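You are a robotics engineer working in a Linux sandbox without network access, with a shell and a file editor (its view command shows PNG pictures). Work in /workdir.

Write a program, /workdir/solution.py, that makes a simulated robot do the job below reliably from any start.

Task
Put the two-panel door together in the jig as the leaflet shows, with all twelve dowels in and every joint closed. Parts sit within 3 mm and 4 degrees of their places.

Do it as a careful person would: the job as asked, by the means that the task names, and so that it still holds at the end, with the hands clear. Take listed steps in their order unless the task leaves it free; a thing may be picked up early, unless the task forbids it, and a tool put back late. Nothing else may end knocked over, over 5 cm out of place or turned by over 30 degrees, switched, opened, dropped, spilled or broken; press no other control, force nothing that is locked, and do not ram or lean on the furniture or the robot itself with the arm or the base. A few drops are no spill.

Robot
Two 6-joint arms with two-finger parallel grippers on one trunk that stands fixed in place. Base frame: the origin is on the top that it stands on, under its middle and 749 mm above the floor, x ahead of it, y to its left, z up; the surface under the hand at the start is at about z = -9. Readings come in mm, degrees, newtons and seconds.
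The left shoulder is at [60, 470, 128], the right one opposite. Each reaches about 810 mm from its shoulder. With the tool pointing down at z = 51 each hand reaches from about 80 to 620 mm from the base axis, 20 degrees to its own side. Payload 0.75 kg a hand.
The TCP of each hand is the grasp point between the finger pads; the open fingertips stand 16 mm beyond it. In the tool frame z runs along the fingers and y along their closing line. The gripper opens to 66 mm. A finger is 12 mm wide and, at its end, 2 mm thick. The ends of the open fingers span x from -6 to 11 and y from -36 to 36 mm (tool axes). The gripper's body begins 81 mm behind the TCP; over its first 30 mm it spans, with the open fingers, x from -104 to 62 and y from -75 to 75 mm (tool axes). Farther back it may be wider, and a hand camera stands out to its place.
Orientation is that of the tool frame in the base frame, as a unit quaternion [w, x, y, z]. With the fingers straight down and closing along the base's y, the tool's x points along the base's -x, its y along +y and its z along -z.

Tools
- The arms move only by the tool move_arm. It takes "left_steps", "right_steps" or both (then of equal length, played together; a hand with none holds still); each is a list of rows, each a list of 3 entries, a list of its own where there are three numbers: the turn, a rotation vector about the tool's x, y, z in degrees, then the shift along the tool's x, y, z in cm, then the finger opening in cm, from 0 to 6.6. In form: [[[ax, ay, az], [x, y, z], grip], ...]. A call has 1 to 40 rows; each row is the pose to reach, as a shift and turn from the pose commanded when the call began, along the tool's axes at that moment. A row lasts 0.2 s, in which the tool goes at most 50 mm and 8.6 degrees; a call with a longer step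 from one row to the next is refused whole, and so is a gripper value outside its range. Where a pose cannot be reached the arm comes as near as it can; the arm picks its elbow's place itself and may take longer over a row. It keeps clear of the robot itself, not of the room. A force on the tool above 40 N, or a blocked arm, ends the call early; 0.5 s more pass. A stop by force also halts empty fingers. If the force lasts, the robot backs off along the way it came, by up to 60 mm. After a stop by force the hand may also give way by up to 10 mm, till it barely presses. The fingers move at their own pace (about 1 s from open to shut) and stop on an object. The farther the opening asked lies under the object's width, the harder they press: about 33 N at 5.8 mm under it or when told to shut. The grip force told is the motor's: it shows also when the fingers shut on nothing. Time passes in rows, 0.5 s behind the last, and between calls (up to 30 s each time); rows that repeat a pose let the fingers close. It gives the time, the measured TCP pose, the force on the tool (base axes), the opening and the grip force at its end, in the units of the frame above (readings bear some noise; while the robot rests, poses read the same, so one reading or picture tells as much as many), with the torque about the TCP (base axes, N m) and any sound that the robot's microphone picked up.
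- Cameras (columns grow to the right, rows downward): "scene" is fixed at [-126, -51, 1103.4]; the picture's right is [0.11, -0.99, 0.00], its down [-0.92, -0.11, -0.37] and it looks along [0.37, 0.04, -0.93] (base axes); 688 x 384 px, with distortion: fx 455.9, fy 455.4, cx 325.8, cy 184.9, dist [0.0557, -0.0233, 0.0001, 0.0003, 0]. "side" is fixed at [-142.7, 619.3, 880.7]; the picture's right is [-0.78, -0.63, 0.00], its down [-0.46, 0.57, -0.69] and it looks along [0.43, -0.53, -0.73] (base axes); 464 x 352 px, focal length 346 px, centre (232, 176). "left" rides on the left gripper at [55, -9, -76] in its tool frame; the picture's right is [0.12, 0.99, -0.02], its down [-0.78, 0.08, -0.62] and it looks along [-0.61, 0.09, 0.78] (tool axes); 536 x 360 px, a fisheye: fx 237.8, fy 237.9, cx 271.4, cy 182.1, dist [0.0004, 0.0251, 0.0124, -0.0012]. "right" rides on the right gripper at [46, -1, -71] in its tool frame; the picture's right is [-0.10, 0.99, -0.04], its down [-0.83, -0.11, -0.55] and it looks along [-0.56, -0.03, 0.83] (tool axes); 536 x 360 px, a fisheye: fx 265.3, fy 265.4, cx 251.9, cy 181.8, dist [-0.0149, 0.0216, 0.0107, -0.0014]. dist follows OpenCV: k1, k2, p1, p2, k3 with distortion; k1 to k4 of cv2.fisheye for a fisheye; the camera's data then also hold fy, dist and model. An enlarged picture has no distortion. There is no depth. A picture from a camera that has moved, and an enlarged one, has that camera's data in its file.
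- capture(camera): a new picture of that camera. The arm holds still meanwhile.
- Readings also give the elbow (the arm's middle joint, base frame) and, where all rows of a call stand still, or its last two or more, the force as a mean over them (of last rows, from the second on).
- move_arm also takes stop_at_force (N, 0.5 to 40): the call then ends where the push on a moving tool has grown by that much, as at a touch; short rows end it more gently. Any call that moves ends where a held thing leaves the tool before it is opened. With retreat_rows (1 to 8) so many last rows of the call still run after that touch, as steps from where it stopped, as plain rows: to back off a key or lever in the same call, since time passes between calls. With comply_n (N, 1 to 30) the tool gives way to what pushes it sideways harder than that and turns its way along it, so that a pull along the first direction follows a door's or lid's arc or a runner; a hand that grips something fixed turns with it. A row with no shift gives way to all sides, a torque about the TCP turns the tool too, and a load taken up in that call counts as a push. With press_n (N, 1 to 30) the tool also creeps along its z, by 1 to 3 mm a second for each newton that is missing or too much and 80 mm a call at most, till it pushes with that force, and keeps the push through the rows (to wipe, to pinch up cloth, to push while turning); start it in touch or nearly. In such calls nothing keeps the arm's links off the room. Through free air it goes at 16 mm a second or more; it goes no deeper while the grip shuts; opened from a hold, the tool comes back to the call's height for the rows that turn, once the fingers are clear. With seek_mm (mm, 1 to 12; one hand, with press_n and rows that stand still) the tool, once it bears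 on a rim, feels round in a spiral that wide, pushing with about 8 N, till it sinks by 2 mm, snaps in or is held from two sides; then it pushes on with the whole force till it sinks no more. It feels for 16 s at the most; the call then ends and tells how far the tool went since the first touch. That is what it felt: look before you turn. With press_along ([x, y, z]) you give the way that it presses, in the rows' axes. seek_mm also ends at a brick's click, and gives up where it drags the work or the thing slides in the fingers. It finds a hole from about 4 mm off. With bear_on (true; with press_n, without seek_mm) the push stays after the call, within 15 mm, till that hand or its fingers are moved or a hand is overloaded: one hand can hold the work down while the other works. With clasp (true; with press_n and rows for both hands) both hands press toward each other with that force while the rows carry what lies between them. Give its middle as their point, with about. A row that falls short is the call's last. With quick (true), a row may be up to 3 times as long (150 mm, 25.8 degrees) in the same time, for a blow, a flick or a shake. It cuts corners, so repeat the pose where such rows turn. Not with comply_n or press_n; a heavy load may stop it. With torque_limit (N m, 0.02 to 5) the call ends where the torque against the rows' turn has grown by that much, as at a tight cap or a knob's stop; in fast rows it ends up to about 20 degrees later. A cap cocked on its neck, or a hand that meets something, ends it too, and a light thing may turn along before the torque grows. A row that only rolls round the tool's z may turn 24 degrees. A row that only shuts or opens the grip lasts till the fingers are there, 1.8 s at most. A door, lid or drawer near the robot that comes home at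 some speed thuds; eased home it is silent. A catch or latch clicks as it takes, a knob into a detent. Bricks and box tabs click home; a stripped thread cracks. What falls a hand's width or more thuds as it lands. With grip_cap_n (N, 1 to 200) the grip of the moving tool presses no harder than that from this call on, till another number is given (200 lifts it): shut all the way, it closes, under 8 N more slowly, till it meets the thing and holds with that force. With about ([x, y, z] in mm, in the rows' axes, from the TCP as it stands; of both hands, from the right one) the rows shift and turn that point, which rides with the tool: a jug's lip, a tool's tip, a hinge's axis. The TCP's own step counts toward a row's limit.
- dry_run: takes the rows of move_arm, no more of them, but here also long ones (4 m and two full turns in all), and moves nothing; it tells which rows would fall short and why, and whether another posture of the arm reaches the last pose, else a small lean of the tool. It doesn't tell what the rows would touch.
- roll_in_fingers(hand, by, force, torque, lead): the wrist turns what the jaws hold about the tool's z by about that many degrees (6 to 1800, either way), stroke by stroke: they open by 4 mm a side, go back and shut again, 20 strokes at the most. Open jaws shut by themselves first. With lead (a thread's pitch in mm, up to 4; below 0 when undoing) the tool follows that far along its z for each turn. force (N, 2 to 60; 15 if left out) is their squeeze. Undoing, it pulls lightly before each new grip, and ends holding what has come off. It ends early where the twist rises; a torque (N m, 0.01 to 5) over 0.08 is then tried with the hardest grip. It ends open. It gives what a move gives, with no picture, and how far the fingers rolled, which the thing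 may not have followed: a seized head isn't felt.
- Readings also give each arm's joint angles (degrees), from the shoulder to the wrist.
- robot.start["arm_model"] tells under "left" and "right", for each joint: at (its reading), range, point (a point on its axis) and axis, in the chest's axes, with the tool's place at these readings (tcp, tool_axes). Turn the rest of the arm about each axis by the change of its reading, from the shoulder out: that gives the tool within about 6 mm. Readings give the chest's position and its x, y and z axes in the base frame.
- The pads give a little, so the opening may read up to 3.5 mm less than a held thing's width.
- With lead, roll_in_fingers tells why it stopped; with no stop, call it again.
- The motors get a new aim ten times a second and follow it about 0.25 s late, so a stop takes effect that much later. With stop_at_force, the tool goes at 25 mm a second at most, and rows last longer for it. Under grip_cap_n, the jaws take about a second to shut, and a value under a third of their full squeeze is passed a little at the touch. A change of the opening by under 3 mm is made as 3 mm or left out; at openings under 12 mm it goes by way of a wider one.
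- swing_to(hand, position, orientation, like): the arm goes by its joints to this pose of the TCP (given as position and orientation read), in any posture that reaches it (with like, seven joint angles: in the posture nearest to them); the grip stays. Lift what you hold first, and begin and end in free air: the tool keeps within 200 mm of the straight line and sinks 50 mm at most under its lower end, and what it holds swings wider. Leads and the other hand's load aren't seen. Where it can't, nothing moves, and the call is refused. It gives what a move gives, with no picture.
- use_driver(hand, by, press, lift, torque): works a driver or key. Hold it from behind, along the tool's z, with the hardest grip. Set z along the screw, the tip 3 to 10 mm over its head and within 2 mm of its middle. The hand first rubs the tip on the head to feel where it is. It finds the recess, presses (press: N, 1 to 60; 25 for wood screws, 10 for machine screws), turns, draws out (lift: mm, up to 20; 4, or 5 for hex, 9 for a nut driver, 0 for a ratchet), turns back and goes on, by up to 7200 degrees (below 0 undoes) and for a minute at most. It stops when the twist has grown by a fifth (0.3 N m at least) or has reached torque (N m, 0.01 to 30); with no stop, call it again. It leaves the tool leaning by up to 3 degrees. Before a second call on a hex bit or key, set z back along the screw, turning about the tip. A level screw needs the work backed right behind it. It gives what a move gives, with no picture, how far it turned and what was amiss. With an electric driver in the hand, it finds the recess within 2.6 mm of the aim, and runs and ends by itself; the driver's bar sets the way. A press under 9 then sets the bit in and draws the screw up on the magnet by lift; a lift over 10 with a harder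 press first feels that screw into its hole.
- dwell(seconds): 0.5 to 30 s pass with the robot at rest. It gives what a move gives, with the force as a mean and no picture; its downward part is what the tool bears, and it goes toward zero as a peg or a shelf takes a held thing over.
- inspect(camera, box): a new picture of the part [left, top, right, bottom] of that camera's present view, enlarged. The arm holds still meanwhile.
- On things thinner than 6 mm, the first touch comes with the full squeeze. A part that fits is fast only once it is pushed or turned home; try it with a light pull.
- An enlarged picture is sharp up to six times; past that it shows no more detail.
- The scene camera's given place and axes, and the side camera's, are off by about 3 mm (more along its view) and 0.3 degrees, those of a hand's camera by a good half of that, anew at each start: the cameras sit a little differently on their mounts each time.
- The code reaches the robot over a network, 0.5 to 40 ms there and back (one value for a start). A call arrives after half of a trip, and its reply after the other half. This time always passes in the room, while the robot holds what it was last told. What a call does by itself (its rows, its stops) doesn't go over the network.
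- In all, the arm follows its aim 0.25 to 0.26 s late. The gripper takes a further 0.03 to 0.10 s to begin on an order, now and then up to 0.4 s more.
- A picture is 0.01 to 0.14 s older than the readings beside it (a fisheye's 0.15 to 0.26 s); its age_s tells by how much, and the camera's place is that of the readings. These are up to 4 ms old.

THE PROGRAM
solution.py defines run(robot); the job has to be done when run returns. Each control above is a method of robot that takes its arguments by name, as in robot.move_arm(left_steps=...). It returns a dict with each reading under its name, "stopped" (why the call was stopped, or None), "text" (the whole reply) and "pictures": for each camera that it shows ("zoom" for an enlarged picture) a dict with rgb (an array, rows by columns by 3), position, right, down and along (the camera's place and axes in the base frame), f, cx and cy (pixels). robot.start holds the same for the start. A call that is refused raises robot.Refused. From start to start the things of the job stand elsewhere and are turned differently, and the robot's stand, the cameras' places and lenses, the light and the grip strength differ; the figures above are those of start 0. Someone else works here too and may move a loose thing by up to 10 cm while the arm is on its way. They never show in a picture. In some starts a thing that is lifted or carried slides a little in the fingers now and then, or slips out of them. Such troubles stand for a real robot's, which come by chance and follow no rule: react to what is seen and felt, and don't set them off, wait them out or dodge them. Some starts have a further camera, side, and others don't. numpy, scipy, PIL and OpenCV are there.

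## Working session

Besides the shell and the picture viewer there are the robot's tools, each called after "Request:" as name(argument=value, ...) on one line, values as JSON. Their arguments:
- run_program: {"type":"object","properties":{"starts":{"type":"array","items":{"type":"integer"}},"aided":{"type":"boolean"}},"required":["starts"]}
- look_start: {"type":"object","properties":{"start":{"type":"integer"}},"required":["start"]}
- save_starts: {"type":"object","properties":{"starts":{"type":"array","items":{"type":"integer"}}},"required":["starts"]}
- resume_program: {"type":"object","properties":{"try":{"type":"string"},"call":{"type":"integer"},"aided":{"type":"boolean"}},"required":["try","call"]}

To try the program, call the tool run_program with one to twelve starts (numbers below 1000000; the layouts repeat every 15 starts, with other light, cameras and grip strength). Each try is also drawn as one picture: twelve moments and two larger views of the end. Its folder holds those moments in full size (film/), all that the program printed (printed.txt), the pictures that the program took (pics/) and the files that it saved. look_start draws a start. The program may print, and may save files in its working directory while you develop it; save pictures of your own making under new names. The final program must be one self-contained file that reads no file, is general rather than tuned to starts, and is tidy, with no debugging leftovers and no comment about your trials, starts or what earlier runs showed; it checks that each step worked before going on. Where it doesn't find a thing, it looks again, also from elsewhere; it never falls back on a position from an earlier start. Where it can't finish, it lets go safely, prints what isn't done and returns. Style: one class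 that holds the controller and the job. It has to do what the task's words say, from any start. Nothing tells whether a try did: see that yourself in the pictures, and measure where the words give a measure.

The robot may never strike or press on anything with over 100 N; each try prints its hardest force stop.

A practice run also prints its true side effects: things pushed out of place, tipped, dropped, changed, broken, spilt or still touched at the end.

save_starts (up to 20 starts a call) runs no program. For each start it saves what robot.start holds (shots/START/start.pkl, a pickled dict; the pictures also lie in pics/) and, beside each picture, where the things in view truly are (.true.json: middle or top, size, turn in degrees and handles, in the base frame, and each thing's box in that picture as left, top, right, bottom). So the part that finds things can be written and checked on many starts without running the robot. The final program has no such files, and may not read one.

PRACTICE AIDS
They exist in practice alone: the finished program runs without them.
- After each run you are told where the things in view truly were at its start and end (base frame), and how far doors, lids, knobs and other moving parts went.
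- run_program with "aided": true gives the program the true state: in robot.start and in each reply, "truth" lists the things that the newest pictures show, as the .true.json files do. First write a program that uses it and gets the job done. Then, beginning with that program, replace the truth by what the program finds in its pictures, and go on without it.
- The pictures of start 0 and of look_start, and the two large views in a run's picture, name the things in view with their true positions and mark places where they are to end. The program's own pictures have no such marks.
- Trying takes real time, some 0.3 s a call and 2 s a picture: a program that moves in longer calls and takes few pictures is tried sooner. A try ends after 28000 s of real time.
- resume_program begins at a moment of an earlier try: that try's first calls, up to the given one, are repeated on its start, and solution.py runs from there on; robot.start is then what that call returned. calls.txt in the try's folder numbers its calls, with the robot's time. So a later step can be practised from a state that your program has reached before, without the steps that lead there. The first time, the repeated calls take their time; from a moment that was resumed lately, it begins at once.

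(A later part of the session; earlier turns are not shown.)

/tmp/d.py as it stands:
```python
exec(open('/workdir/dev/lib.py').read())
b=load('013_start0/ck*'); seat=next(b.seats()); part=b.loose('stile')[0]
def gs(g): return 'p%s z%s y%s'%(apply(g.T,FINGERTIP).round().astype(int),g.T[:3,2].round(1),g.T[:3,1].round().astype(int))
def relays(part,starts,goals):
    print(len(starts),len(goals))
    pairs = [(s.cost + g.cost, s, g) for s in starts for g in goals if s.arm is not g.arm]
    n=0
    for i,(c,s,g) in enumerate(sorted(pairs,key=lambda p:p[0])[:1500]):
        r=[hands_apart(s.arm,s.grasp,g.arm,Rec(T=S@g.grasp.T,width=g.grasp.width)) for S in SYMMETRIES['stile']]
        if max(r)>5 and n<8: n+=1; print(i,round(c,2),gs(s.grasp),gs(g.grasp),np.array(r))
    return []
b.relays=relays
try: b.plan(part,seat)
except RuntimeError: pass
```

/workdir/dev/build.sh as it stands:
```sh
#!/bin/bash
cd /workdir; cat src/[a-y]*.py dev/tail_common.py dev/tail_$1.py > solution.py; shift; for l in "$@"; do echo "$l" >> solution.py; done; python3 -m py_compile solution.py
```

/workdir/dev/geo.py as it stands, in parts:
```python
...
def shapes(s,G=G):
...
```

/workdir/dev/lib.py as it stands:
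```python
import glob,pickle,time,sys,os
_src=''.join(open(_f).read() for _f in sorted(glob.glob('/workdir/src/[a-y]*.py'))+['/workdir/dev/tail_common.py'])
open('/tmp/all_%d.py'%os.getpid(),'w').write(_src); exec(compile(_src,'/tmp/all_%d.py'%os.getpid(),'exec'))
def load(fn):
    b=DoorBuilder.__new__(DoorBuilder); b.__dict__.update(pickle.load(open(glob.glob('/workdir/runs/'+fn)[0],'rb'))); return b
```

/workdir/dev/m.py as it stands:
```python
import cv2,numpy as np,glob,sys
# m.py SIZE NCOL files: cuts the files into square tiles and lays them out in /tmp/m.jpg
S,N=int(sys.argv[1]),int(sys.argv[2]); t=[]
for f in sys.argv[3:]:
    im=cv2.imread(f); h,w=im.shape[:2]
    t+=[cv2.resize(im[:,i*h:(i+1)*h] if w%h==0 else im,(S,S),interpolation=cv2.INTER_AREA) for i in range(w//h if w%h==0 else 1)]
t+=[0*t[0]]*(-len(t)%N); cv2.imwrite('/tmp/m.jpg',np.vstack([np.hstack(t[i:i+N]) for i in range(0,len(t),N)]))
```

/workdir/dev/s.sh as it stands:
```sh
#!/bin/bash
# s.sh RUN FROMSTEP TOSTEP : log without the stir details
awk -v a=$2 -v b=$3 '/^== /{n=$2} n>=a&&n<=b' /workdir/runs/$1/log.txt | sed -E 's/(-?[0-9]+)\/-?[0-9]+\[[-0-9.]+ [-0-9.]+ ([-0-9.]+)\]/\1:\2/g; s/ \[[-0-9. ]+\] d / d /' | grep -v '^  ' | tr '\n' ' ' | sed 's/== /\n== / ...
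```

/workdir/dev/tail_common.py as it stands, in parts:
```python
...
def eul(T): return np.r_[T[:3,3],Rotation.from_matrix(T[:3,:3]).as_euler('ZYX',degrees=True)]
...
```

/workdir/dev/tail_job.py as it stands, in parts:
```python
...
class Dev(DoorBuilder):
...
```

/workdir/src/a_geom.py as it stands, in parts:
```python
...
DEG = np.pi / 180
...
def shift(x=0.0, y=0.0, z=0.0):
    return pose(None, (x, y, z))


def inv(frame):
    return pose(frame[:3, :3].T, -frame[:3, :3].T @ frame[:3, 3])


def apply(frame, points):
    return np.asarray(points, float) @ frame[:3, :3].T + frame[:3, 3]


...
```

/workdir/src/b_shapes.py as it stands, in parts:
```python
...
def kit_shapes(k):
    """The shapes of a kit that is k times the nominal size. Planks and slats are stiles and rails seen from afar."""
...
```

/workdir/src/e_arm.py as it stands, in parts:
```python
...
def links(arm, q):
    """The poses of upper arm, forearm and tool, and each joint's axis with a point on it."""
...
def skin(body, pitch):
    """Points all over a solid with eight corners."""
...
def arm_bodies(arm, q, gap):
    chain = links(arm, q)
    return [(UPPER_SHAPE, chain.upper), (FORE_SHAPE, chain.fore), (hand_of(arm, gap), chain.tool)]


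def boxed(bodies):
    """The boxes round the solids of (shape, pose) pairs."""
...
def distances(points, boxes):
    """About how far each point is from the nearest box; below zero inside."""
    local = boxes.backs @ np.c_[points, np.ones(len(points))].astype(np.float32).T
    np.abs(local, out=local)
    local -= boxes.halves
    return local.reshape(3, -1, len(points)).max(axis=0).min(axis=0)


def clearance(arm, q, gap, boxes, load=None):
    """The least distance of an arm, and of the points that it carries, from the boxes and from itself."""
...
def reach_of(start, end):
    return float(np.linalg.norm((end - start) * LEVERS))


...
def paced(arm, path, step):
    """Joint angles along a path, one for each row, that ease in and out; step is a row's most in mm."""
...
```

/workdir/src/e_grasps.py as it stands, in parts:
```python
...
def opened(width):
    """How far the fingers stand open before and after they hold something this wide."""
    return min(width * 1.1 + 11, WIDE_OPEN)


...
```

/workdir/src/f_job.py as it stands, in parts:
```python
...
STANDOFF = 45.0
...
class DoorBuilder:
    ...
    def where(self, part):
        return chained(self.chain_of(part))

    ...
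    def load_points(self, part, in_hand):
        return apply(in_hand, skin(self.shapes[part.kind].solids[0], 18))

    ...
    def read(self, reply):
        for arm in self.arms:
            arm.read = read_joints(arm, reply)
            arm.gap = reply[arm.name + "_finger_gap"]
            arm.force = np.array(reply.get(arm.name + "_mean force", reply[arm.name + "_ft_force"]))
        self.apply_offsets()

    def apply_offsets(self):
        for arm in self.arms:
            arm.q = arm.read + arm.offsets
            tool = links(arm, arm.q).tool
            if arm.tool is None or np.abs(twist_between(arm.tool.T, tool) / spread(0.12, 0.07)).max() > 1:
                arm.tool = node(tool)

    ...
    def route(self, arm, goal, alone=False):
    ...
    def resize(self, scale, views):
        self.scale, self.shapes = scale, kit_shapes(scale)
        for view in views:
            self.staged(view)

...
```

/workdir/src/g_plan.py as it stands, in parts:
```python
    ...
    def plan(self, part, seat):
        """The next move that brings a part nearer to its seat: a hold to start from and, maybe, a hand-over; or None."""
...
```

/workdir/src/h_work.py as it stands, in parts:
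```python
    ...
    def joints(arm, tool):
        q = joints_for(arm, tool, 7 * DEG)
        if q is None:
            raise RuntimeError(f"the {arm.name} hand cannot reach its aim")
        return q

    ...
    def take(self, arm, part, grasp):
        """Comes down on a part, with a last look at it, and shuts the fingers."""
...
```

View /workdir/runs/034_start3/film.png

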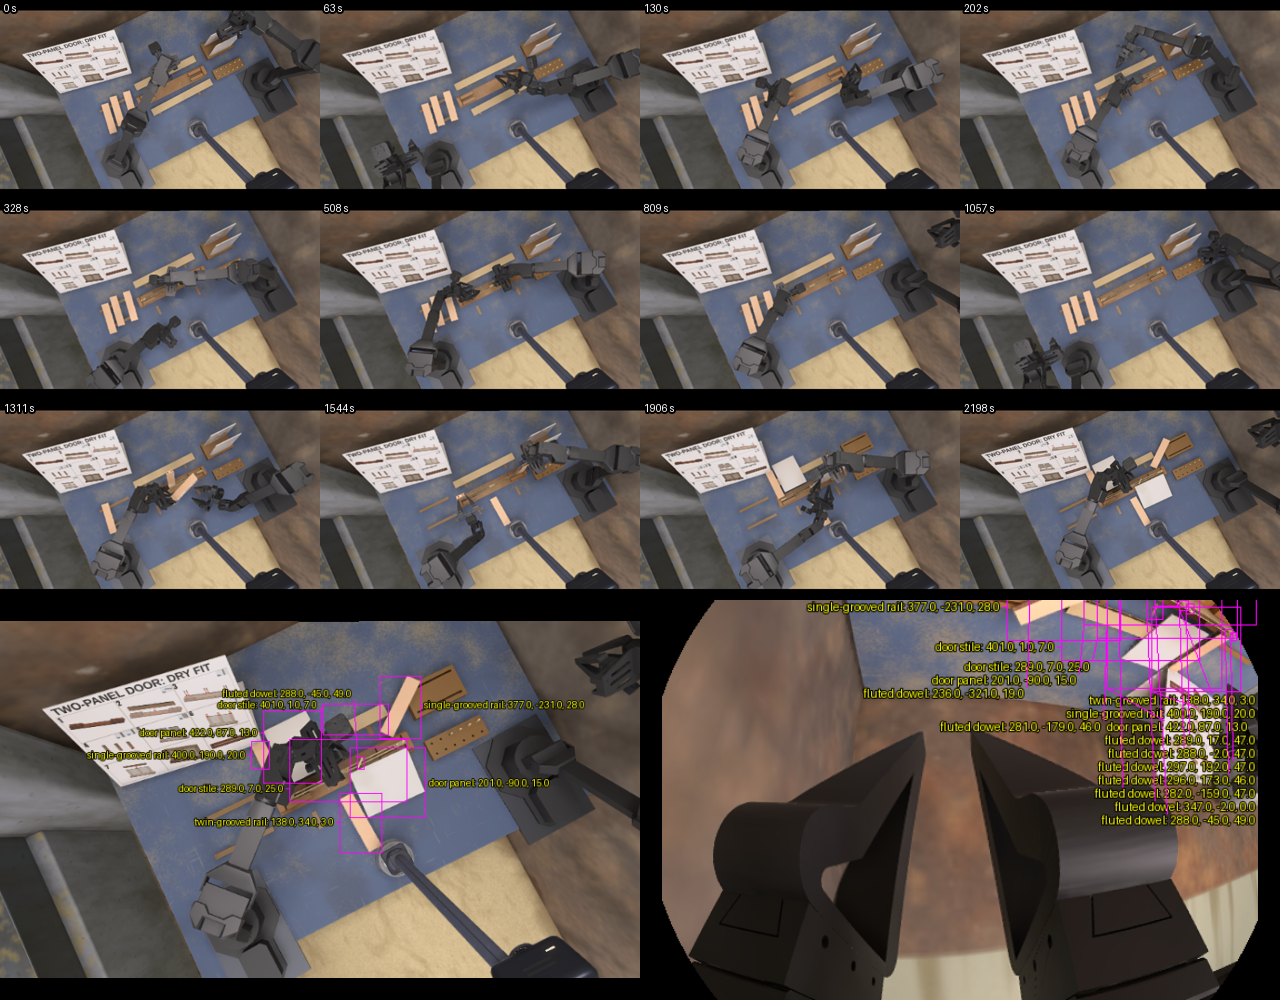

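```bash
cd /workdir && ls runs/034_start3/film; ls runs/034_start3/*.jpg | tr '\n' ' '; python3 dev/m.py 300 6 runs/034_start3/0544_*.jpg runs/034_start3/0627_*.jpg runs/034_start3/0667_*.jpg runs/034_start3/0697_*.jpg runs/034_start3/0723_*.jpg runs/034_start3/0750_*.jpg runs/034_start3/0763_*.jpg runs/034_start3/0783_*.jpg
```

```text
00_0s.png
01_63s.png
02_130s.png
03_202s.png
04_328s.png
05_508s.png
06_809s.png
07_1057s.png
08_1311s.png
09_1544s.png
10_1906s.png
11_2198s.png
runs/034_start3/0051_take.jpg runs/034_start3/0061_hand_over.jpg runs/034_start3/0075_put.jpg runs/034_start3/0088_put.jpg runs/034_start3/0101_standing.jpg runs/034_start3/0106_take.jpg runs/034_start3/0124_take.jpg runs/034_start3/0140_put.jpg runs/034_start3/0174_standing.jpg runs/034_start3/0199_standing.jpg runs/034_start3/0202_take.jpg runs/034_start3/0214_put.jpg runs/034_start3/0239_standing.jpg runs/034_start3/0263_standing.jpg runs/034_start3/0266_take.jpg runs/034_start3/0280_put.jpg runs/034_start3/0304_standing.jpg runs/034_start3/0307_take.jpg runs/034_start3/0321_put.jpg runs/034_start3/0344_standing.jpg runs/034_start3/0348_take.jpg runs/034_start3/0371_standing.jpg runs/034_start3/0396_standing.jpg runs/034_start3/0399_take.jpg runs/034_start3/0414_put.jpg runs/034_start3/0435_standing.jpg runs/034_start3/0458_standing.jpg runs/034_start3/0462_take.jpg runs/034_start3/0477_put.jpg runs/034_start3/0499_standing.jpg runs/034_start3/0504_take.jpg runs/034_start3/0519_put.jpg runs/034_start3/0531_put.jpg runs/034_start3/0544_standing.jpg runs/034_start3/0546_take.jpg runs/034_start3/0557_hand_over.jpg runs/034_start3/0574_put.jpg runs/034_start3/0599_put.jpg runs/034_start3/0613_put.jpg runs/034_start3/0627_standing.jpg runs/034_start3/0630_take.jpg runs/034_start3/0643_put.jpg runs/034_start3/0655_put.jpg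 runs/034_start3/0667_standing.jpg runs/034_start3/0671_take.jpg runs/034_start3/0682_hand_over.jpg runs/034_start3/0697_put.jpg runs/034_start3/0713_put.jpg runs/034_start3/0723_standing.jpg runs/034_start3/0726_take.jpg runs/034_start3/0739_put.jpg runs/034_start3/0750_put.jpg runs/034_start3/0763_standing.jpg runs/034_start3/0783_standing.jpg runs/034_start3/0802_standing.jpg runs/034_start3/0818_standing.jpg runs/034_start3/0821_take.jpg runs/034_start3/0838_put.jpg runs/034_start3/0858_standing.jpg runs/034_start3/0861_take.jpg runs/034_start3/0876_put.jpg runs/034_start3/0890_standing.jpg runs/034_start3/0894_take.jpg runs/034_start3/fail_left.jpg runs/034_start3/fail_right.jpg runs/034_start3/fail_scene.jpg runs/034_start3/stock.jpg 
```

View /tmp/m.jpg

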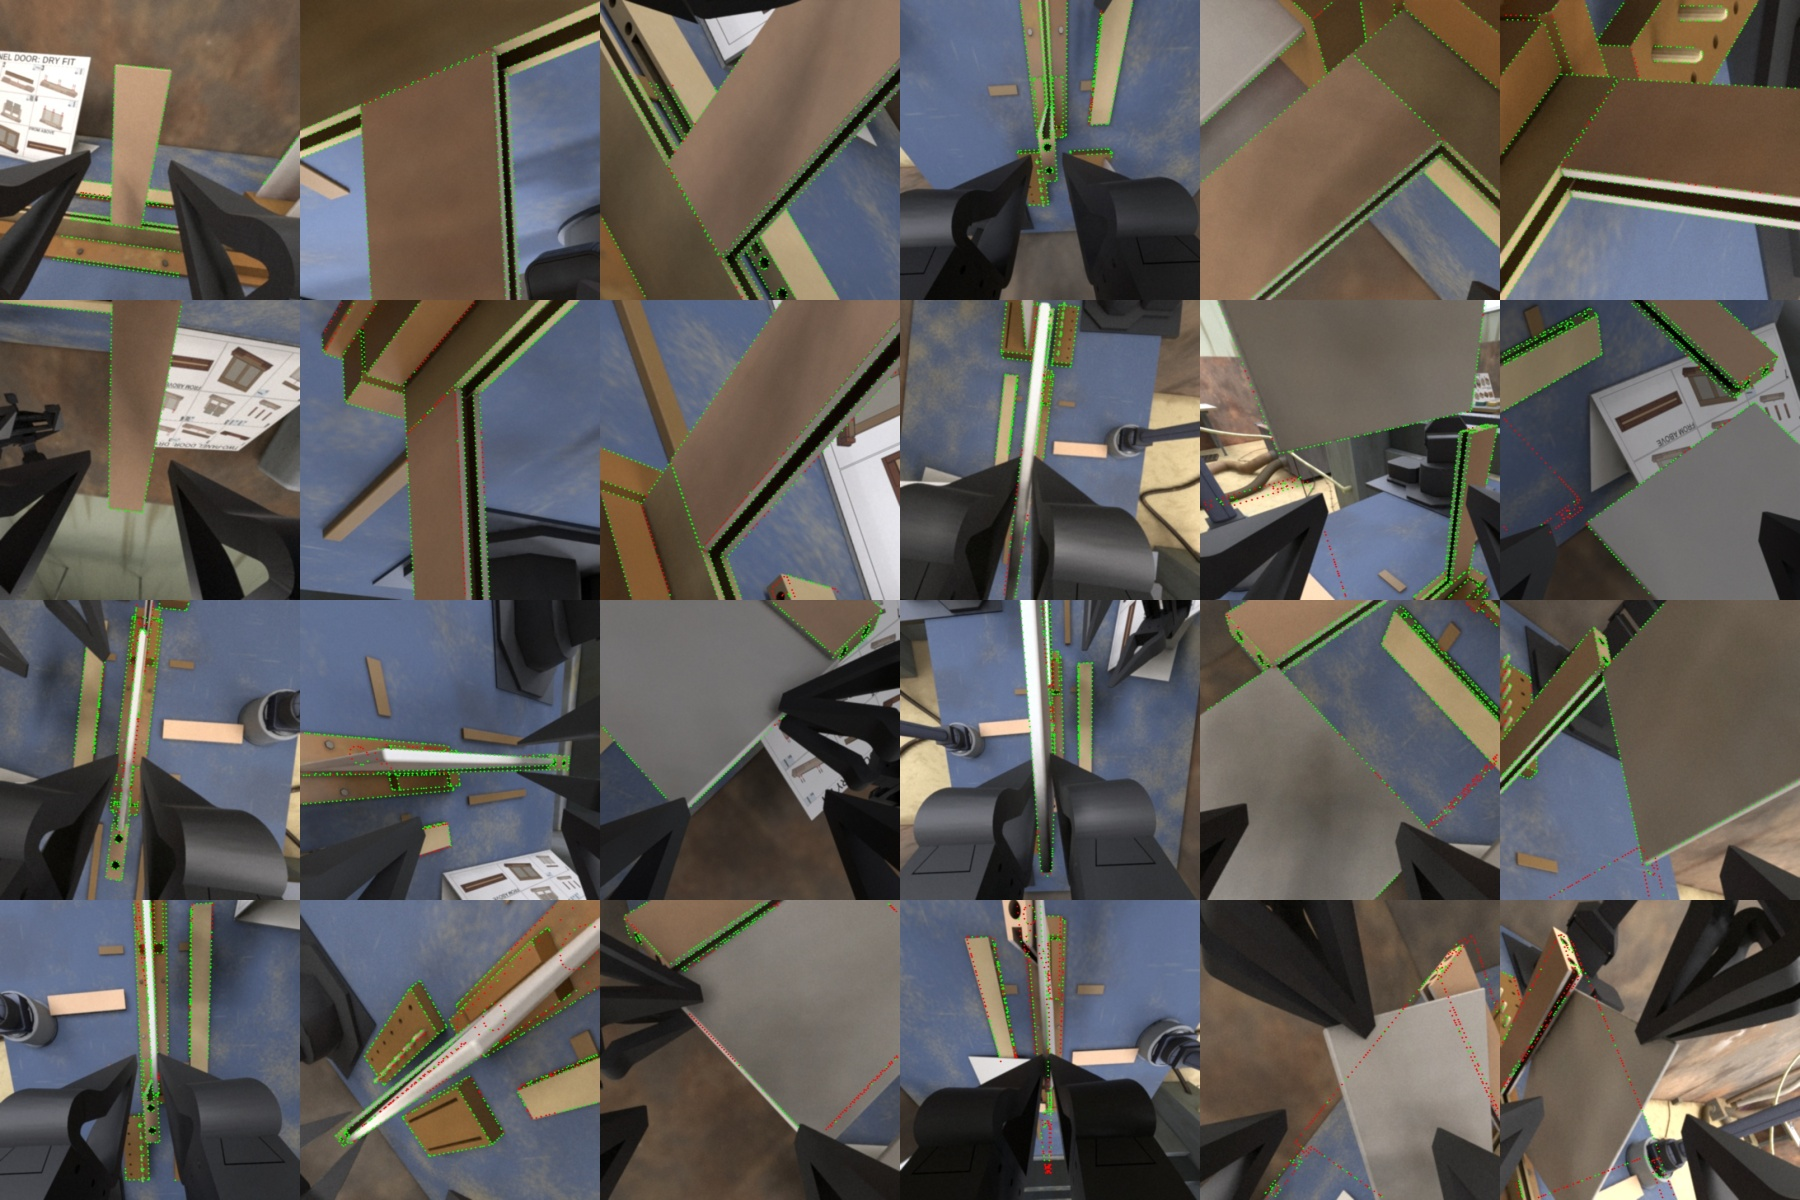

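```bash
cd /workdir && python3 dev/m.py 360 5 runs/034_start3/film/08_1311s.png runs/034_start3/0546_*.jpg runs/034_start3/0557_*.jpg runs/034_start3/0574_*.jpg runs/034_start3/0599_*.jpg runs/034_start3/0613_*.jpg runs/034_start3/0630_*.jpg runs/034_start3/film/09*; sed -n 536,580p runs/034_start3/calls.txt | cut -c1-110
```

```text
536 1256.5 s move_arm
537 1258.0 s move_arm
538 1260.1 s move_arm
539 1260.1 s inspect
540 1269.0 s move_arm
541 1269.0 s inspect
542 1278.4 s move_arm
543 1286.5 s move_arm
544 1286.5 s inspect
545 1295.3 s move_arm
546 1295.3 s inspect
547 1297.2 s move_arm
548 1299.1 s move_arm
549 1299.8 s move_arm
550 1301.4 s move_arm
551 1303.9 s move_arm
552 1311.1 s move_arm
553 1312.6 s move_arm
554 1321.4 s move_arm
555 1325.1 s move_arm
556 1325.1 s inspect
557 1325.1 s inspect
558 1327.2 s move_arm
559 1329.1 s move_arm
560 1330.0 s move_arm
561 1330.7 s move_arm
562 1332.0 s move_arm
563 1333.1 s move_arm
564 1335.2 s move_arm
565 1341.1 s move_arm
566 1341.1 s inspect
567 1342.3 s move_arm
568 1351.3 s move_arm
569 1352.0 s move_arm
570 1352.0 s inspect
571 1361.1 s move_arm
572 1369.6 s move_arm
573 1372.7 s move_arm
574 1372.7 s inspect
575 1375.4 s move_arm
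576 1376.1 s move_arm
577 1376.8 s move_arm
578 1377.5 s move_arm
579 1380.6 s move_arm
580 1382.5 s move_arm
```

View /tmp/m.jpg

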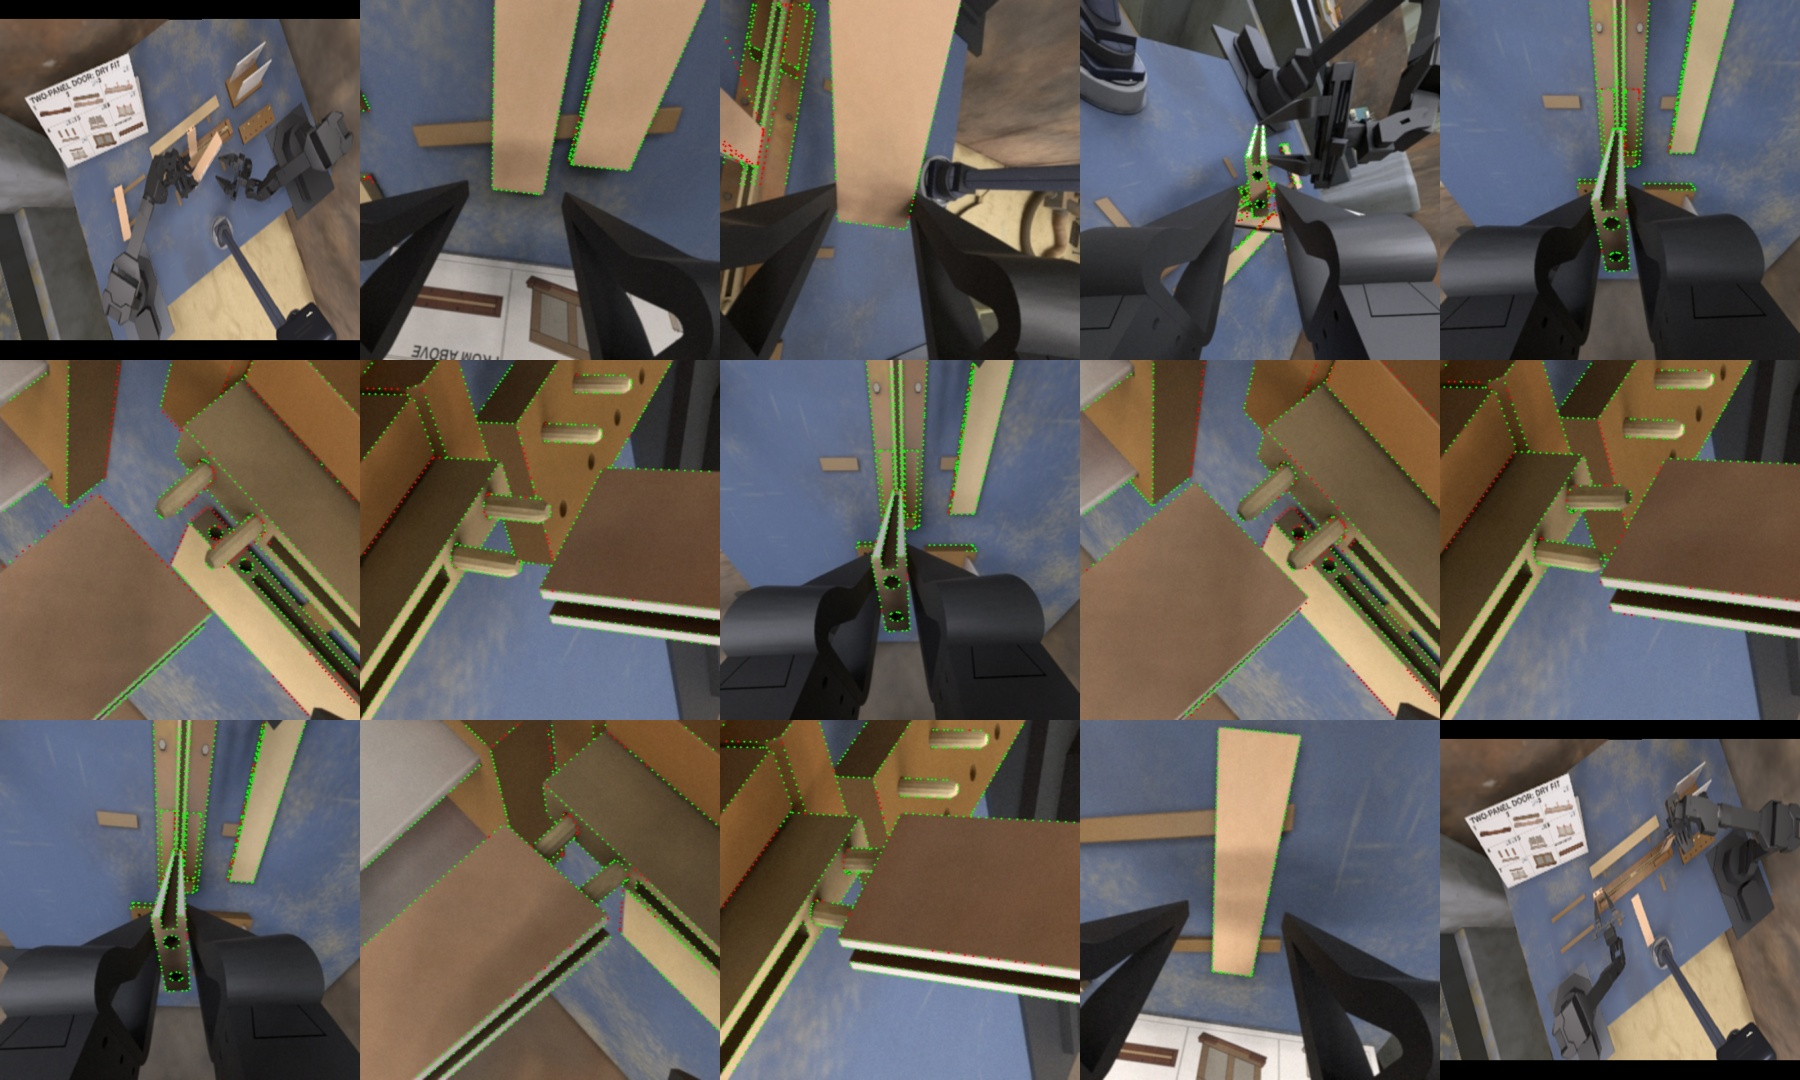

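```bash
cd /workdir && cat > /tmp/x.py <<'E'
def FIX(b):
    old=Dev.follow; st={'p':None}
    def follow(s,arm,path,step):
        q0=arm.q.copy(); old(s,arm,path,step)
        if sum(reach_of(a,c) for a,c in zip(path,path[1:]))>150:
            r=s.robot.capture(camera='scene'); t=[x for x in r['truth'] if 'twin' in str(x)]
            pickle.dump((arm.name,path,step,arm.gap),open('path_%d.pkl'%s.robot.n,'wb'))
            print(s.robot.n,arm.name,len(path),str(t)[:150] if st['p'] is None else [x.get('middle',x.get('top')) for x in t]); st['p']=1
            if t and t[0].get('middle',t[0].get('top'))[2]<60: raise RuntimeError('down')
    Dev.follow=follow
E
dev/build.sh job "RESUME=('034_start3',564)" UNTIL=9 "$(cat /tmp/x.py)"
```

```text
(no output)
```

Request:
resume_program(try="034_start3", call=564, aided=true)

```text
start 3: the program ran to its end; ended at 1341 s after 5 calls; force stops 0; side effects: pd rail0 is still touched; picture: runs/035_start3/film.png
truly, at the start (base frame, mm): door stile middle [378.0, 1.0, 6.0], turned -93.0 degrees; door stile middle [205.0, -15.0, 6.0], turned -91.0 degrees; single-grooved rail middle [317.0, 354.0, 11.0], turned 78.0 degrees; twin-grooved rail middle [305.0, 273.0, 11.0], turned 78.0 degrees; single-grooved rail middle [301.0, 415.0, 11.0], turned -101.0 degrees; door panel middle [337.0, -340.0, 95.0], turned -93.0 degrees; door panel middle [400.0, -343.0, 95.0], turned -93.0 degrees; fluted dowel middle [205.0, -261.0, 19.0], turned -93.0 degrees; fluted dowel middle [204.0, -290.0, 19.0], turned -93.0 degrees; fluted dowel middle [203.0, -319.0, 19.0], turned -93.0 degrees; fluted dowel middle [201.0, -349.0, 19.0], turned -93.0 degrees; fluted dowel middle [200.0, -378.0, 19.0], turned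 -93.0 degrees; fluted dowel middle [199.0, -408.0, 19.0], turned -93.0 degrees; fluted dowel middle [239.0, -262.0, 19.0], turned -93.0 degrees; fluted dowel middle [237.0, -291.0, 19.0], turned -93.0 degrees; fluted dowel middle [236.0, -321.0, 19.0], turned -93.0 degrees
truly, at the end (base frame, mm): door stile middle [395.0, 1.0, 6.0], turned -92.0 degrees; door stile middle [289.0, 8.0, 26.0], turned -93.0 degrees; single-grooved rail middle [284.0, -167.0, 165.0], turned 91.0 degrees; twin-grooved rail middle [313.0, 7.0, 133.0], turned -93.0 degrees; single-grooved rail middle [301.0, 415.0, 11.0], turned -101.0 degrees; door panel middle [337.0, -340.0, 95.0], turned -93.0 degrees; door panel middle [400.0, -343.0, 95.0], turned -93.0 degrees; fluted dowel middle [282.0, -158.0, 47.0], turned 8.0 degrees; fluted dowel middle [239.0, -262.0, 19.0], turned -93.0 degrees; fluted dowel middle [237.0, -291.0, 19.0], turned -93.0 degrees; fluted dowel middle [236.0, -321.0, 19.0], turned -93.0 degrees; fluted dowel middle [235.0, -350.0, 19.0], turned -93.0 degrees; fluted dowel middle [233.0, -380.0, 19.0], turned -93.0 degrees; fluted dowel middle [232.0, -409.0, 19.0], turned -93.0 degrees
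566 right 5 [{'name': 'twin-grooved rail', 'centre': [313.0, 7.0, 133.0], 'size': [41.0, 12.0, 177.0], 'yaw': -93.0, 'tilt': 165, 'foot_top_z': [46.0, 220.0]}]
            ~~~~~~~~~~~~~~~~~~~~~~~~~~~~~~~~~~^^^
TypeError: 'NoneType' object is not subscriptable

done 8 real 10 cpu 1
```

```bash
cd /workdir && python3 - <<'E'
import cv2,numpy as np
a=cv2.imread('runs/034_start3/film/08_1311s.png'); print(a.shape)
h,w=a.shape[:2]
a=cv2.resize(a[int(h*.2):int(h*.8),int(w*.3):int(w*.3)+int(h*.6)+40],(536,536),interpolation=cv2.INTER_CUBIC)
cv2.imwrite('/tmp/m.jpg',np.hstack([a,cv2.imread('runs/034_start3/0557_hand_over.jpg')]))
exec(open('/workdir/dev/lib.py').read())
b=load('034_start3/ck_551*'); b.shapes=kit_shapes(b.scale)
part=b.left.held; seat=b.steps[8]; pl=b.plan(part,seat); print(pl.frame, eul(b.where(b.steps[7].part)))
tw_=boxed([(b.shapes['twin'],b.where(b.steps[7].part))])
arm=b.left; path=b.route(arm,b.joints(arm,pl.frame@inv(part.T))); load_=b.load_points(part,part.T)
print(len(path),[int(clearance(arm,q,arm.gap,tw_,load_)) for q in paced(arm,path,28)])
print([int(distances(apply(links(arm,q).tool,load_),tw_).min()) for q in paced(arm,path,28)])
print(np.array(path)/DEG)
E
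```

```text
(400, 640, 3)
[[ -0.87   0.43  -0.26 228.29]
 [  0.01   0.53   0.85  -9.83]
 [  0.5    0.73  -0.46 220.2 ]
 [  0.     0.     0.     1.  ]] [288.05  10.08 134.61  87.78  -0.01  -0.24]
7 [66, 65, 64, 65, 65, 64, 63, 61, 59, 59, 60, 58, 54, 44, 37, 31, 27, 25, 24, 24, 29, 32, 34, 30, 26, 22, 21, 22]
[287, 279, 267, 241, 215, 190, 165, 141, 117, 95, 75, 64, 55, 44, 37, 31, 27, 25, 24, 24, 29, 32, 35, 36, 32, 22, 25, 27]
[[ -21.41    6.75  113.37    0.21   60.09  -10.32]
 [ -21.44    6.73  113.36    0.16   60.08  -10.46]
 [ -45.28    3.1   100.48  -40.2    72.38 -108.03]
 [ -49.74    4.26   98.32  -45.6    72.56 -127.4 ]
 [ -50.03    4.34   98.18  -45.94   72.57 -128.65]
 [ -50.56    6.77   98.3   -43.8    69.55 -132.61]
 [ -51.45    7.15   97.68  -44.93   70.34 -135.98]]
```

View /tmp/m.jpg

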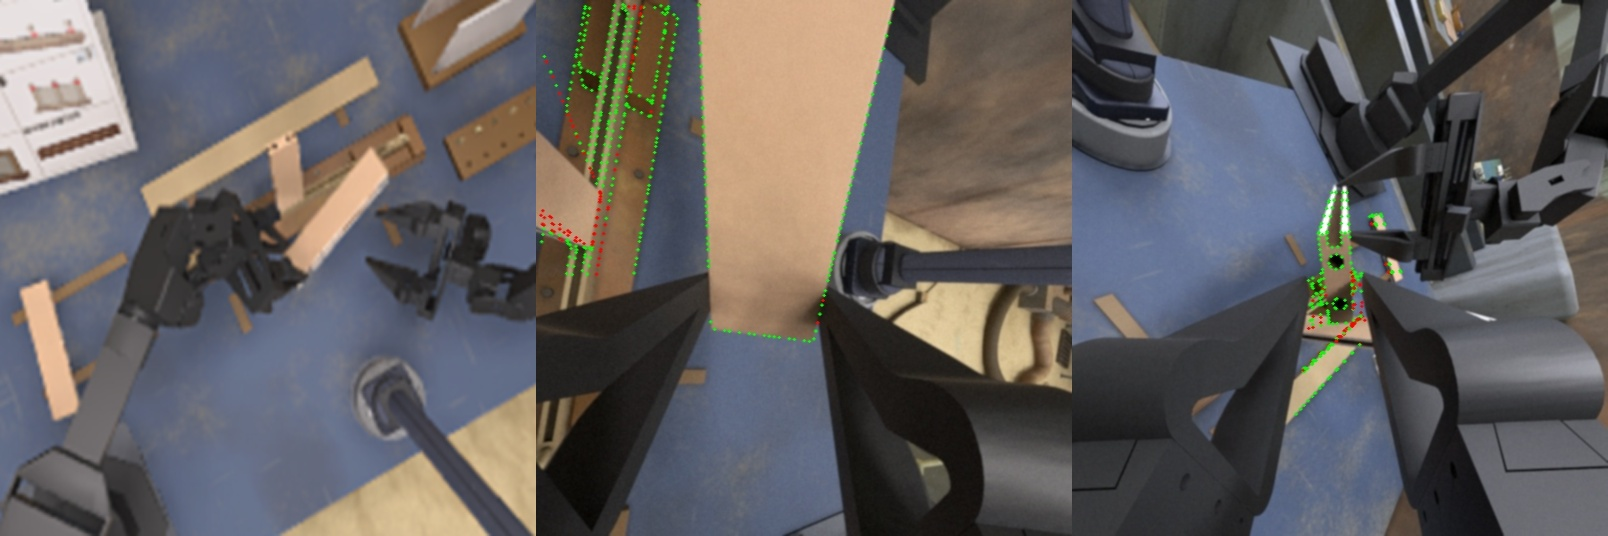

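```bash
cd /workdir && cat > /tmp/t.py <<'E'
exec(open('/workdir/dev/lib.py').read())
b=load('034_start3/ck_551*'); b.shapes=kit_shapes(b.scale)
part=b.left.held; seat=b.steps[8]; pl=b.plan(part,seat)
T=b.where(b.steps[7].part); pts=apply(T,skin(b.shapes['twin'].solids[0],4))
def near(arm,q):
    out=[]
    for n,(sh,fr) in enumerate(arm_bodies(arm,q,arm.gap)):
        for k,s in enumerate(sh.solids):
            l=np.abs(apply(inv(fr),pts)-s.middle)-s.half; out.append((int(np.linalg.norm(l.clip(0),axis=1).min()),n,k))
    return '%d(%d.%d)'%min(out)
arm=b.left; path=b.route(arm,b.joints(arm,pl.frame@inv(part.T)))
print([near(arm,q) for q in paced(arm,path,28)])
arm.read=path[-1]-arm.offsets; b.apply_offsets()
arm=b.right; arm.gap=opened(pl.take.width); path=b.route(arm,b.joints(arm,b.where(part)@pl.take.T@shift(z=-STANDOFF)))
print(np.array(path)/DEG); print(' '.join([near(arm,q) for q in paced(arm,path,36)]))
E
python3 /tmp/t.py; ls runs/034_start3/pics | sed -n '1,8p'; ls runs/034_start3/pics | wc -l
```

```text
['243(2.10)', '235(2.10)', '223(2.10)', '212(2.10)', '201(2.10)', '191(2.10)', '181(2.10)', '172(2.10)', '164(2.3)', '152(2.3)', '140(2.3)', '129(2.3)', '118(2.3)', '107(2.3)', '96(2.3)', '86(2.3)', '76(2.3)', '66(2.3)', '57(2.3)', '48(2.3)', '41(2.3)', '35(2.3)', '29(2.3)', '25(2.3)', '22(2.3)', '17(2.3)', '17(2.3)', '18(2.3)']
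[[  95.8    11.97  136.83 -111.76   59.96  -72.37]
 [  80.47    0.24  128.87  -54.45   61.79  -57.95]
 [  70.87   -6.37  128.76  -27.86   67.33   -2.21]
 [  70.91   -6.11  129.2   -28.31   67.7     0.09]
 [  70.09   -4.7   130.74  -23.65   69.49    1.68]
 [  69.84   -4.35  131.08  -22.22   69.93    1.64]
 [  70.81   -2.33  125.79  -15.65   76.05   12.23]
 [  59.99   -4.86  110.62   51.4   119.98  -12.26]
 [  57.63   -5.28  111.67   53.36  119.56  -17.24]
 [  17.79   -7.28  112.83   49.01   75.83 -114.82]
 [  17.79   -7.28  112.83   49.01   75.83 -114.82]
 [  25.1   -10.36  109.06   54.96   69.54  -50.05]
 [  38.03   -7.01  107.35   64.69   63.91   31.91]
 [  39.28   -4.54  108.4    65.44   64.71   31.79]]
96(2.5) 95(2.5) 93(2.0) 91(2.0) 92(2.0) 97(2.0) 102(2.1) 104(2.3) 109(2.3) 115(2.3) 121(2.10) 120(2.10) 120(2.10) 123(2.10) 127(2.10) 132(2.10) 134(2.10) 135(2.10) 139(2.10) 144(2.10) 149(2.10) 154(2.13) 146(2.13) 139(2.13) 133(2.13) 129(2.13) 127(2.13) 127(2.13) 133(2.13) 132(2.13) 127(2.13) 126(2.13) 129(2.13) 131(2.13) 133(2.13) 135(2.13) 137(2.13) 139(2.13) 140(2.13) 141(2.13) 142(2.13) 144(2.13) 146(2.13) 150(2.13) 153(2.13) 148(2.13) 142(2.13) 139(2.13) 140(2.13) 143(2.13) 145(2.13) 148(2.13) 155(2.13) 165(2.13) 167(2.3) 163(2.3) 163(2.3) 166(2.3) 171(2.3) 179(2.0) 186(2.0) 197(2.0) 206(2.0) 202(2.0) 198(2.0) 193(2.0) 187(2.5) 181(2.5) 175(2.5) 170(2.5) 166(2.5) 162(2.5) 156(2.5) 150(2.5) 144(2.5) 139(2.5) 134(2.5) 129(2.5) 124(2.5) 120(2.5) 115(2.5) 111(2.5) 107(2.0) 103(2.5) 100(2.5) 87(2.5) 81(2.5)
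000_left.json
000_left.png
000_right.json
000_right.png
000_scene.json
000_scene.png
000_side.json
000_side.png
374
```

```bash
cd /workdir; for s in 2 5; do echo "--- $s"; dev/s.sh 034_start$s 1 19 | cut -c1-900; grep -A1 'in ' runs/034_start$s/log.txt | grep File | sed 's/.*in //' | tr '\n' ' '; done; echo; echo '--- 4'; dev/s.sh 034_start4 0 19 | sed -E 's/ d \[[^]]*\]//g; s/ck[0-9]+//g' | cut -c1-700;  grep -A1 'in ' runs/034_start4/log.txt | grep File | sed 's/.*in //' | tr '\n' ' '
```

```text
--- 2

== 1 dowel t=254  #116 take 0.94 d [-0.2 0 0 0.2 -0.1 -0.] ck124  #130 put 0.95 d [0 -0.2 -0.1 -0.7 -0.9 -0.1] feet [14.3 14.4] 0:-2.3 1:-2.5 3:-2.8 6:-2.8 2:13.3 4:12.1 6:10.4 6:9. 10:5.8 10:2.6 10:-0.3 ck147  #154 standing 0.93 d [0.9 -0.1 0.9 0 -0.3 -0.] stands [[0.4 -0.3 0.7]] ck154  
== 2 dowel t=358  #156 take 0.92 d [3.4 0 -0.1 0.4 -0.4 -0.] ck161  #168 put 0.98 d [-0.2 -0.2 1.5 0 -0.9 -0.] feet [14.4 14.5] 0:-1.3 1:-3.1 2:10.4 2:8.6 2:7.1 4:5.4 4:4. 6:1.3 6:-0.7 ck183  #189 standing 0.95 d [0.8 -0.5 1.6 0.1 0 0.] stands [[0.5 0.1 1.]] ck189  
== 3 dowel t=448  #191 take 0.95 d [0 0.1 0.2 -0.1 0.6 -0.] ck196  #204 put 0.97 d [-0.2 0.5 -0.7 0.1 0.7 -0.1] feet [16.2 16.2] 0:-2.2 1:-2.5 3:-2.4 6:-2.5 0:-2.2 1:-2.7 3:-2.7 6:-2.8  #224 put 0.90 d [0.3 -0.7 2.1 -1.2 -2.1 -0.1] feet [5.3 5.5] 0:-0.3 0:-0.5 1:-0.5 3:-0.8 6:-2.2  #241 put 0.83 d [-0.3 0.3 1.2 -0.1 -0.4 -0.1] feet [5.5 5.5] 0:-0.3 1:-0.4 3:-0.5 6:-0.6 0:-0.6 1:-0.6 3:-0.7 6:-1.  #260 put 0.84 d [-0.2 -0.4 0.5 0 -0.6 0.2] feet [2.2 2.3] 0:-1.2 1:1.6 0:-1.4 1:-1.6 3:-1.8 6:-1.8  #275 put 0.86 d [0.7 0.1 0.8 -2.1 -2.4 -0.2] feet [10 10.2] 0:-0.7 1:-0.5 3:-0.7 6:-0.8 0:-1.1 1:-1.4 3:-1.4 6:-1.5  #305 put 0.79 d [0.2 -0.2 -0.1 -2.4 -3.9 0.2] feet [2.5 2.8] Traceback (most recent call last): RuntimeError: the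 right hand cannot reach its aim  ck305  
run advance put <genexpr> feel_in glide joints --- 5

== 1 dowel t=228  #99 take 0.89 d [-0.5 0 0.5 0 0.7 -0.] ck106  #115 put 0.98 d [0.8 -0.1 -0.2 0 -2.8 0.1] feet [15.4 15.7] 0:-0.5 1:-1.1 3:-1.2 6:-1.7 0:-1.7 1:-2. 3:-2.2 6:-3.5 2:12. 4:10. 4:8.7 6:7.2 10:5.1 10:2.7 10:0.6 ck139  #145 standing 0.94 d [0.5 0 0.6 -0.4 1.4 -0.] stands [[0 0.3 1.4]] ck145  
== 2 dowel t=360  #147 take 0.92 d [-0.1 -0.1 0.4 0.2 0.6 -0.] ck152  #160 put 0.97 d [-0.6 0.9 1.5 0.1 1.7 -0.1] feet [15 14.8] 0:-1.6 1:-2. 3:-3.7 2:10.3 2:8.9 4:7.1 4:5.4 4:3.8 4:1.9 4:0.6 ck176  #181 standing 0.91 d [-0.6 -0.1 0.5 -0.3 -0.3 0.] stands [[-0.6 0.2 1.2]] ck181  
== 3 dowel t=455  #183 take 0.83 d [-1.1 -0.4 -0.9 -2.2 5.8 -0.] ck188  #195 put 0.96 d [-1.1 1.2 2.5 2.5 4.9 0.2] feet [16.3 15.8] 0:2. 0:1.3  #209 put 0.96 d [0.3 -0.3 -0.3 0.9 0.8 0.2] feet [1.8 1.7] 0:2.7 0:3.7  #231 put 0.96 d [-0.1 -0.1 -0.1 0 -0.8 0.1] feet [3.4 3.5] 0:-0.2 0:0.8  #252 put 0.89 d [0.4 0.3 -0.2 -0.2 0.6 0.] feet [3.8 3.7] 0:0.3 0:0.9  #268 put 0.92 d [-0.1 -0.5 0.1 -0.2 -0.5 0.1] feet [2.9 3.] 0:-1.8 1:-2.6 3:-3.3 2:12.3 4:11.6 6:10.3 10:8.2 10:6. 10:3.8 10:1.4 10:-0.2 ck287  #294 standing 0.95 d [0.6 -0.3 0.9 -1.1 -1.2 0.] stands [[-0.4 0.4 0.9]] ck294  
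== 4 dowel t=710  #296 take 0.91 d [0.1 -0.4 0.1 -1.1 -0.5 0.4] ck303  #311 put 0.91 d [0.6 -0.6 0.6 0 0.1 0.] feet [17.8 17.8] 0:-1.5 1:-2.5 3:-3. Traceback (most recent call last): RuntimeError: the right hand cannot reach its aim  ck320  
run advance put push_in drive strokes stir joints 
--- 4
 scale 0.965 [0.79 0.93 0.93 0.92 0.91 0.82 0.92 0.94 0.91 0.94 0.96 0.94 0.93 0.94 0.95 0.96 0.91 0.88 0.85 0.98]  
== 0 stile t=134  #50 take 0.97   #59 hand_over 0.90   #73 put 0.96 feet [13 14.6] 0:-2.7 1:-6.1  #85 put 0.95 feet [-6.5 -5.8] 2:11.9 2:7.8 2:4.1 2:0.4   #97 standing 0.96 stands [[-0.6 0 0.1] [-0.6 0.1 0.1]]   
== 1 dowel t=248  #101 take 0.89   #115 put 0.96 feet [17.2 17.5] 0:0. 0:-1.6 1:-1.7 3:-1.8 6:-2.  #137 put 0.92 feet [-1.5 -1.6] 2:10. 2:8.4 2:7.7 4:6.7 6:5.1 6:3.1 6:1.4 6:-0.3   #155 standing 0.90 stands [[0 0 7.4]]  #159 take 0.94 2:6. 4:4.7 6:2. 6:0.   #179 standing 0.96 stands [[-0.9 -0.2 4.8]] 0:0.6 2:6.3 4:6.3 6:6.3 10:6.2 14:5.6 18:2.3 18:2.3 23:2.3 27:2.2 32:2.2   #204 standing 0.98 stands [[-0.4 1.2 0.8]]   
== 2 dowel t=517  #209 take 0.93   #223 put 0.97 feet [15.5 15.4] 0:0.1 0:0.2  #236 put 0.96 feet [4.2 4.2] 0:-0.1 0:0.1  #255 put 0.98 feet [3.3 3.3] 0:0.3 0:0.  #269 put 0.91 feet [3.6 3.6] 0:0.2 0:0.4  #280 put 0.94 feet [4.2 4.1] 0:-1.1 1:-1.3 3:-1.8 6:-3.5 2:11.3 2:9.6 2:8.9 4:7.7 6:5.3 6:3.4 6:1.3 6:0.1   #308 standing 0.98 stands [[-0.1 0.5 4.9]] 0:0.9 2:6.7 4:6.7 6:6.6 10:6.5 14:6.4 18:5.4 23:2.7 23:2.6 27:2.5 32:2.5   #334 standing 0.94 stands [[-0.9 0.9 0.7]]   
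== 3 dowel t=806  #337 take 0.93   #354 put 0.96 feet [16.1 16.2] 0:-0.1 0:-2. 1:-2.3 3:-2.4 6:-3.1 2:12.8 4:11.9 6:10.4 10:8.4 10:6.3 10:3. 10:0.3   #388 standing 0.97 stands [[1.2 -1.3 8.2]]  #393 take 0.94 2:6.5 4:4.4 4:2.4 4:0.5   #412 standing 0.97 stands [[-1 -0.4 7.]]  #414 take 0.89 2:4.9 4:3.1 4:1.3 4:-0.   #431 standing 0.97 stands [[-1.1 0 5.4]] 0:0. 2:6.2 4:6.2 6:6.2 10:6.1 14:5.3 18:4.9 23:3.7 27:2.7 32:1.1 32:1.1   #458 standing 0.95 stands [[0.1 0.8 0.6]]   
== 4 dowel t=1115  #461 take 0.93   #477 put 0.96 feet [16.3 16.3] 0:0.2 0:0.  #497 put 0.98 feet [-0.5 -0.6] 0:1.6 0:-2.1 1:-2.5 3:-3. 6:-4.3 2:11.7 4:10.5 6:8.8 6:6.9 6:4.8 6:2.9 6:0.7   #530 standing 0.97 stands [[-0.2 -0.1 3.2]] 0:0.3 2:4.3 4:3.9 6:2.3 6:1.9 10:1.8 14:1.8 18:1.8 23:1.7 27:1.7 32:1.7   #560 standing 0.93 stands [[-0.6 0.6 0.6]]   
== 5 dowel t=1308  #564 take 0.94   #578 put 0.97 feet [12.1 11.9] 0:-2.3 1:-2.3 3:-2.3 6:-2.8 2:12.8 4:11.6 6:9. 6:6.4 6:4.1 6:1.5 6:-0.2   #598 standing 0.94 stands [[-0.9 0.2 5.5]] 0:0.5 2:7. 4:6.9 6:6.9 10:4.1 10:2.4 10:2.2 14:2.2 18:2.2 23:1.9 27:1.6 32:1.6   #622 standing 0.97 stands [[-1.4 0.2 0.6]]   
== 6 dowel t=1462  #626 take 0.93   #645 put 0.98 feet [13.5 13.5] 0:-0. 0:-1.7 1:-2.3 3:-2.6 6:-2.5  #662 put 0.89 feet [5.3 4.8] 0:-1.8 1:-1.7 3:-2. 6:-3.2 2:13. 4:11.3 4:9.8 6:7.7 6:5.6 6:3.3 6:1. 6:-0.4   #688 standing 0.97 stands [[-2.1 0.7 9.3]]  #690 take 0.90 2:7.3 4:5.8 6:3.2 6:0.5   #708 standing 0.98 stands [[-1.1 -0.2 8.4]]  #710 take 0.90 2:7.4 4:5.9 4:4.5 6:2.2 6:-0.2   #731 standing 0.94 stands [[-1 0.1 7.]]  #733 take 0.95 2:5.6 4:4.1 4:2.2 4:0.6   #750 standing 0.94 stands [[-1.2 0 6.2]] 0:0.7 2:7.8 4:7.7 6:7.7 10:7.6 14:7.6 18:6.2 23:3.3 23:2. 27:1.9 32:1.8   #776 standing 0.96 stands [[-1.2 0.5 0.6]]   
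== 7 twin t=1854  #779 take 0.97   #795 put 0.97 feet [14.9 14.5] 0:-2.9 1:-6.6  #808 put 0.89 feet [-6.3 -6.1] 2:5.4 2:0.9   #818 standing 0.94 stands [[-0.1 0.6 0.]]   
== 8 rail t=1966  #820 take 0.97   #831 hand_over 0.97   #849 put 0.94 feet [13 12.7] 0:-2.4 1:-5.2  #863 put 0.97 feet [-4.3 -4.4] 2:7.5 2:2.1 2:0.2   #878 standing 0.96 stands [[-0.5 0.6 0.2]]   
== 9 rail t=2183  #881 take 0.97   #895 put 0.92 feet [16.3 16.4] 0:-3.8  #909 put 0.91 feet [-3.4 -3.4] 2:8.7 2:4.3 2:0.1   #922 standing 0.89 stands [[-0.1 0.4 0.1]]   
== 10 panel t=2321  #925 take 0.88  Traceback (most recent call last): RuntimeError: the left arm has no free way    
run advance hand_over travel route 
```

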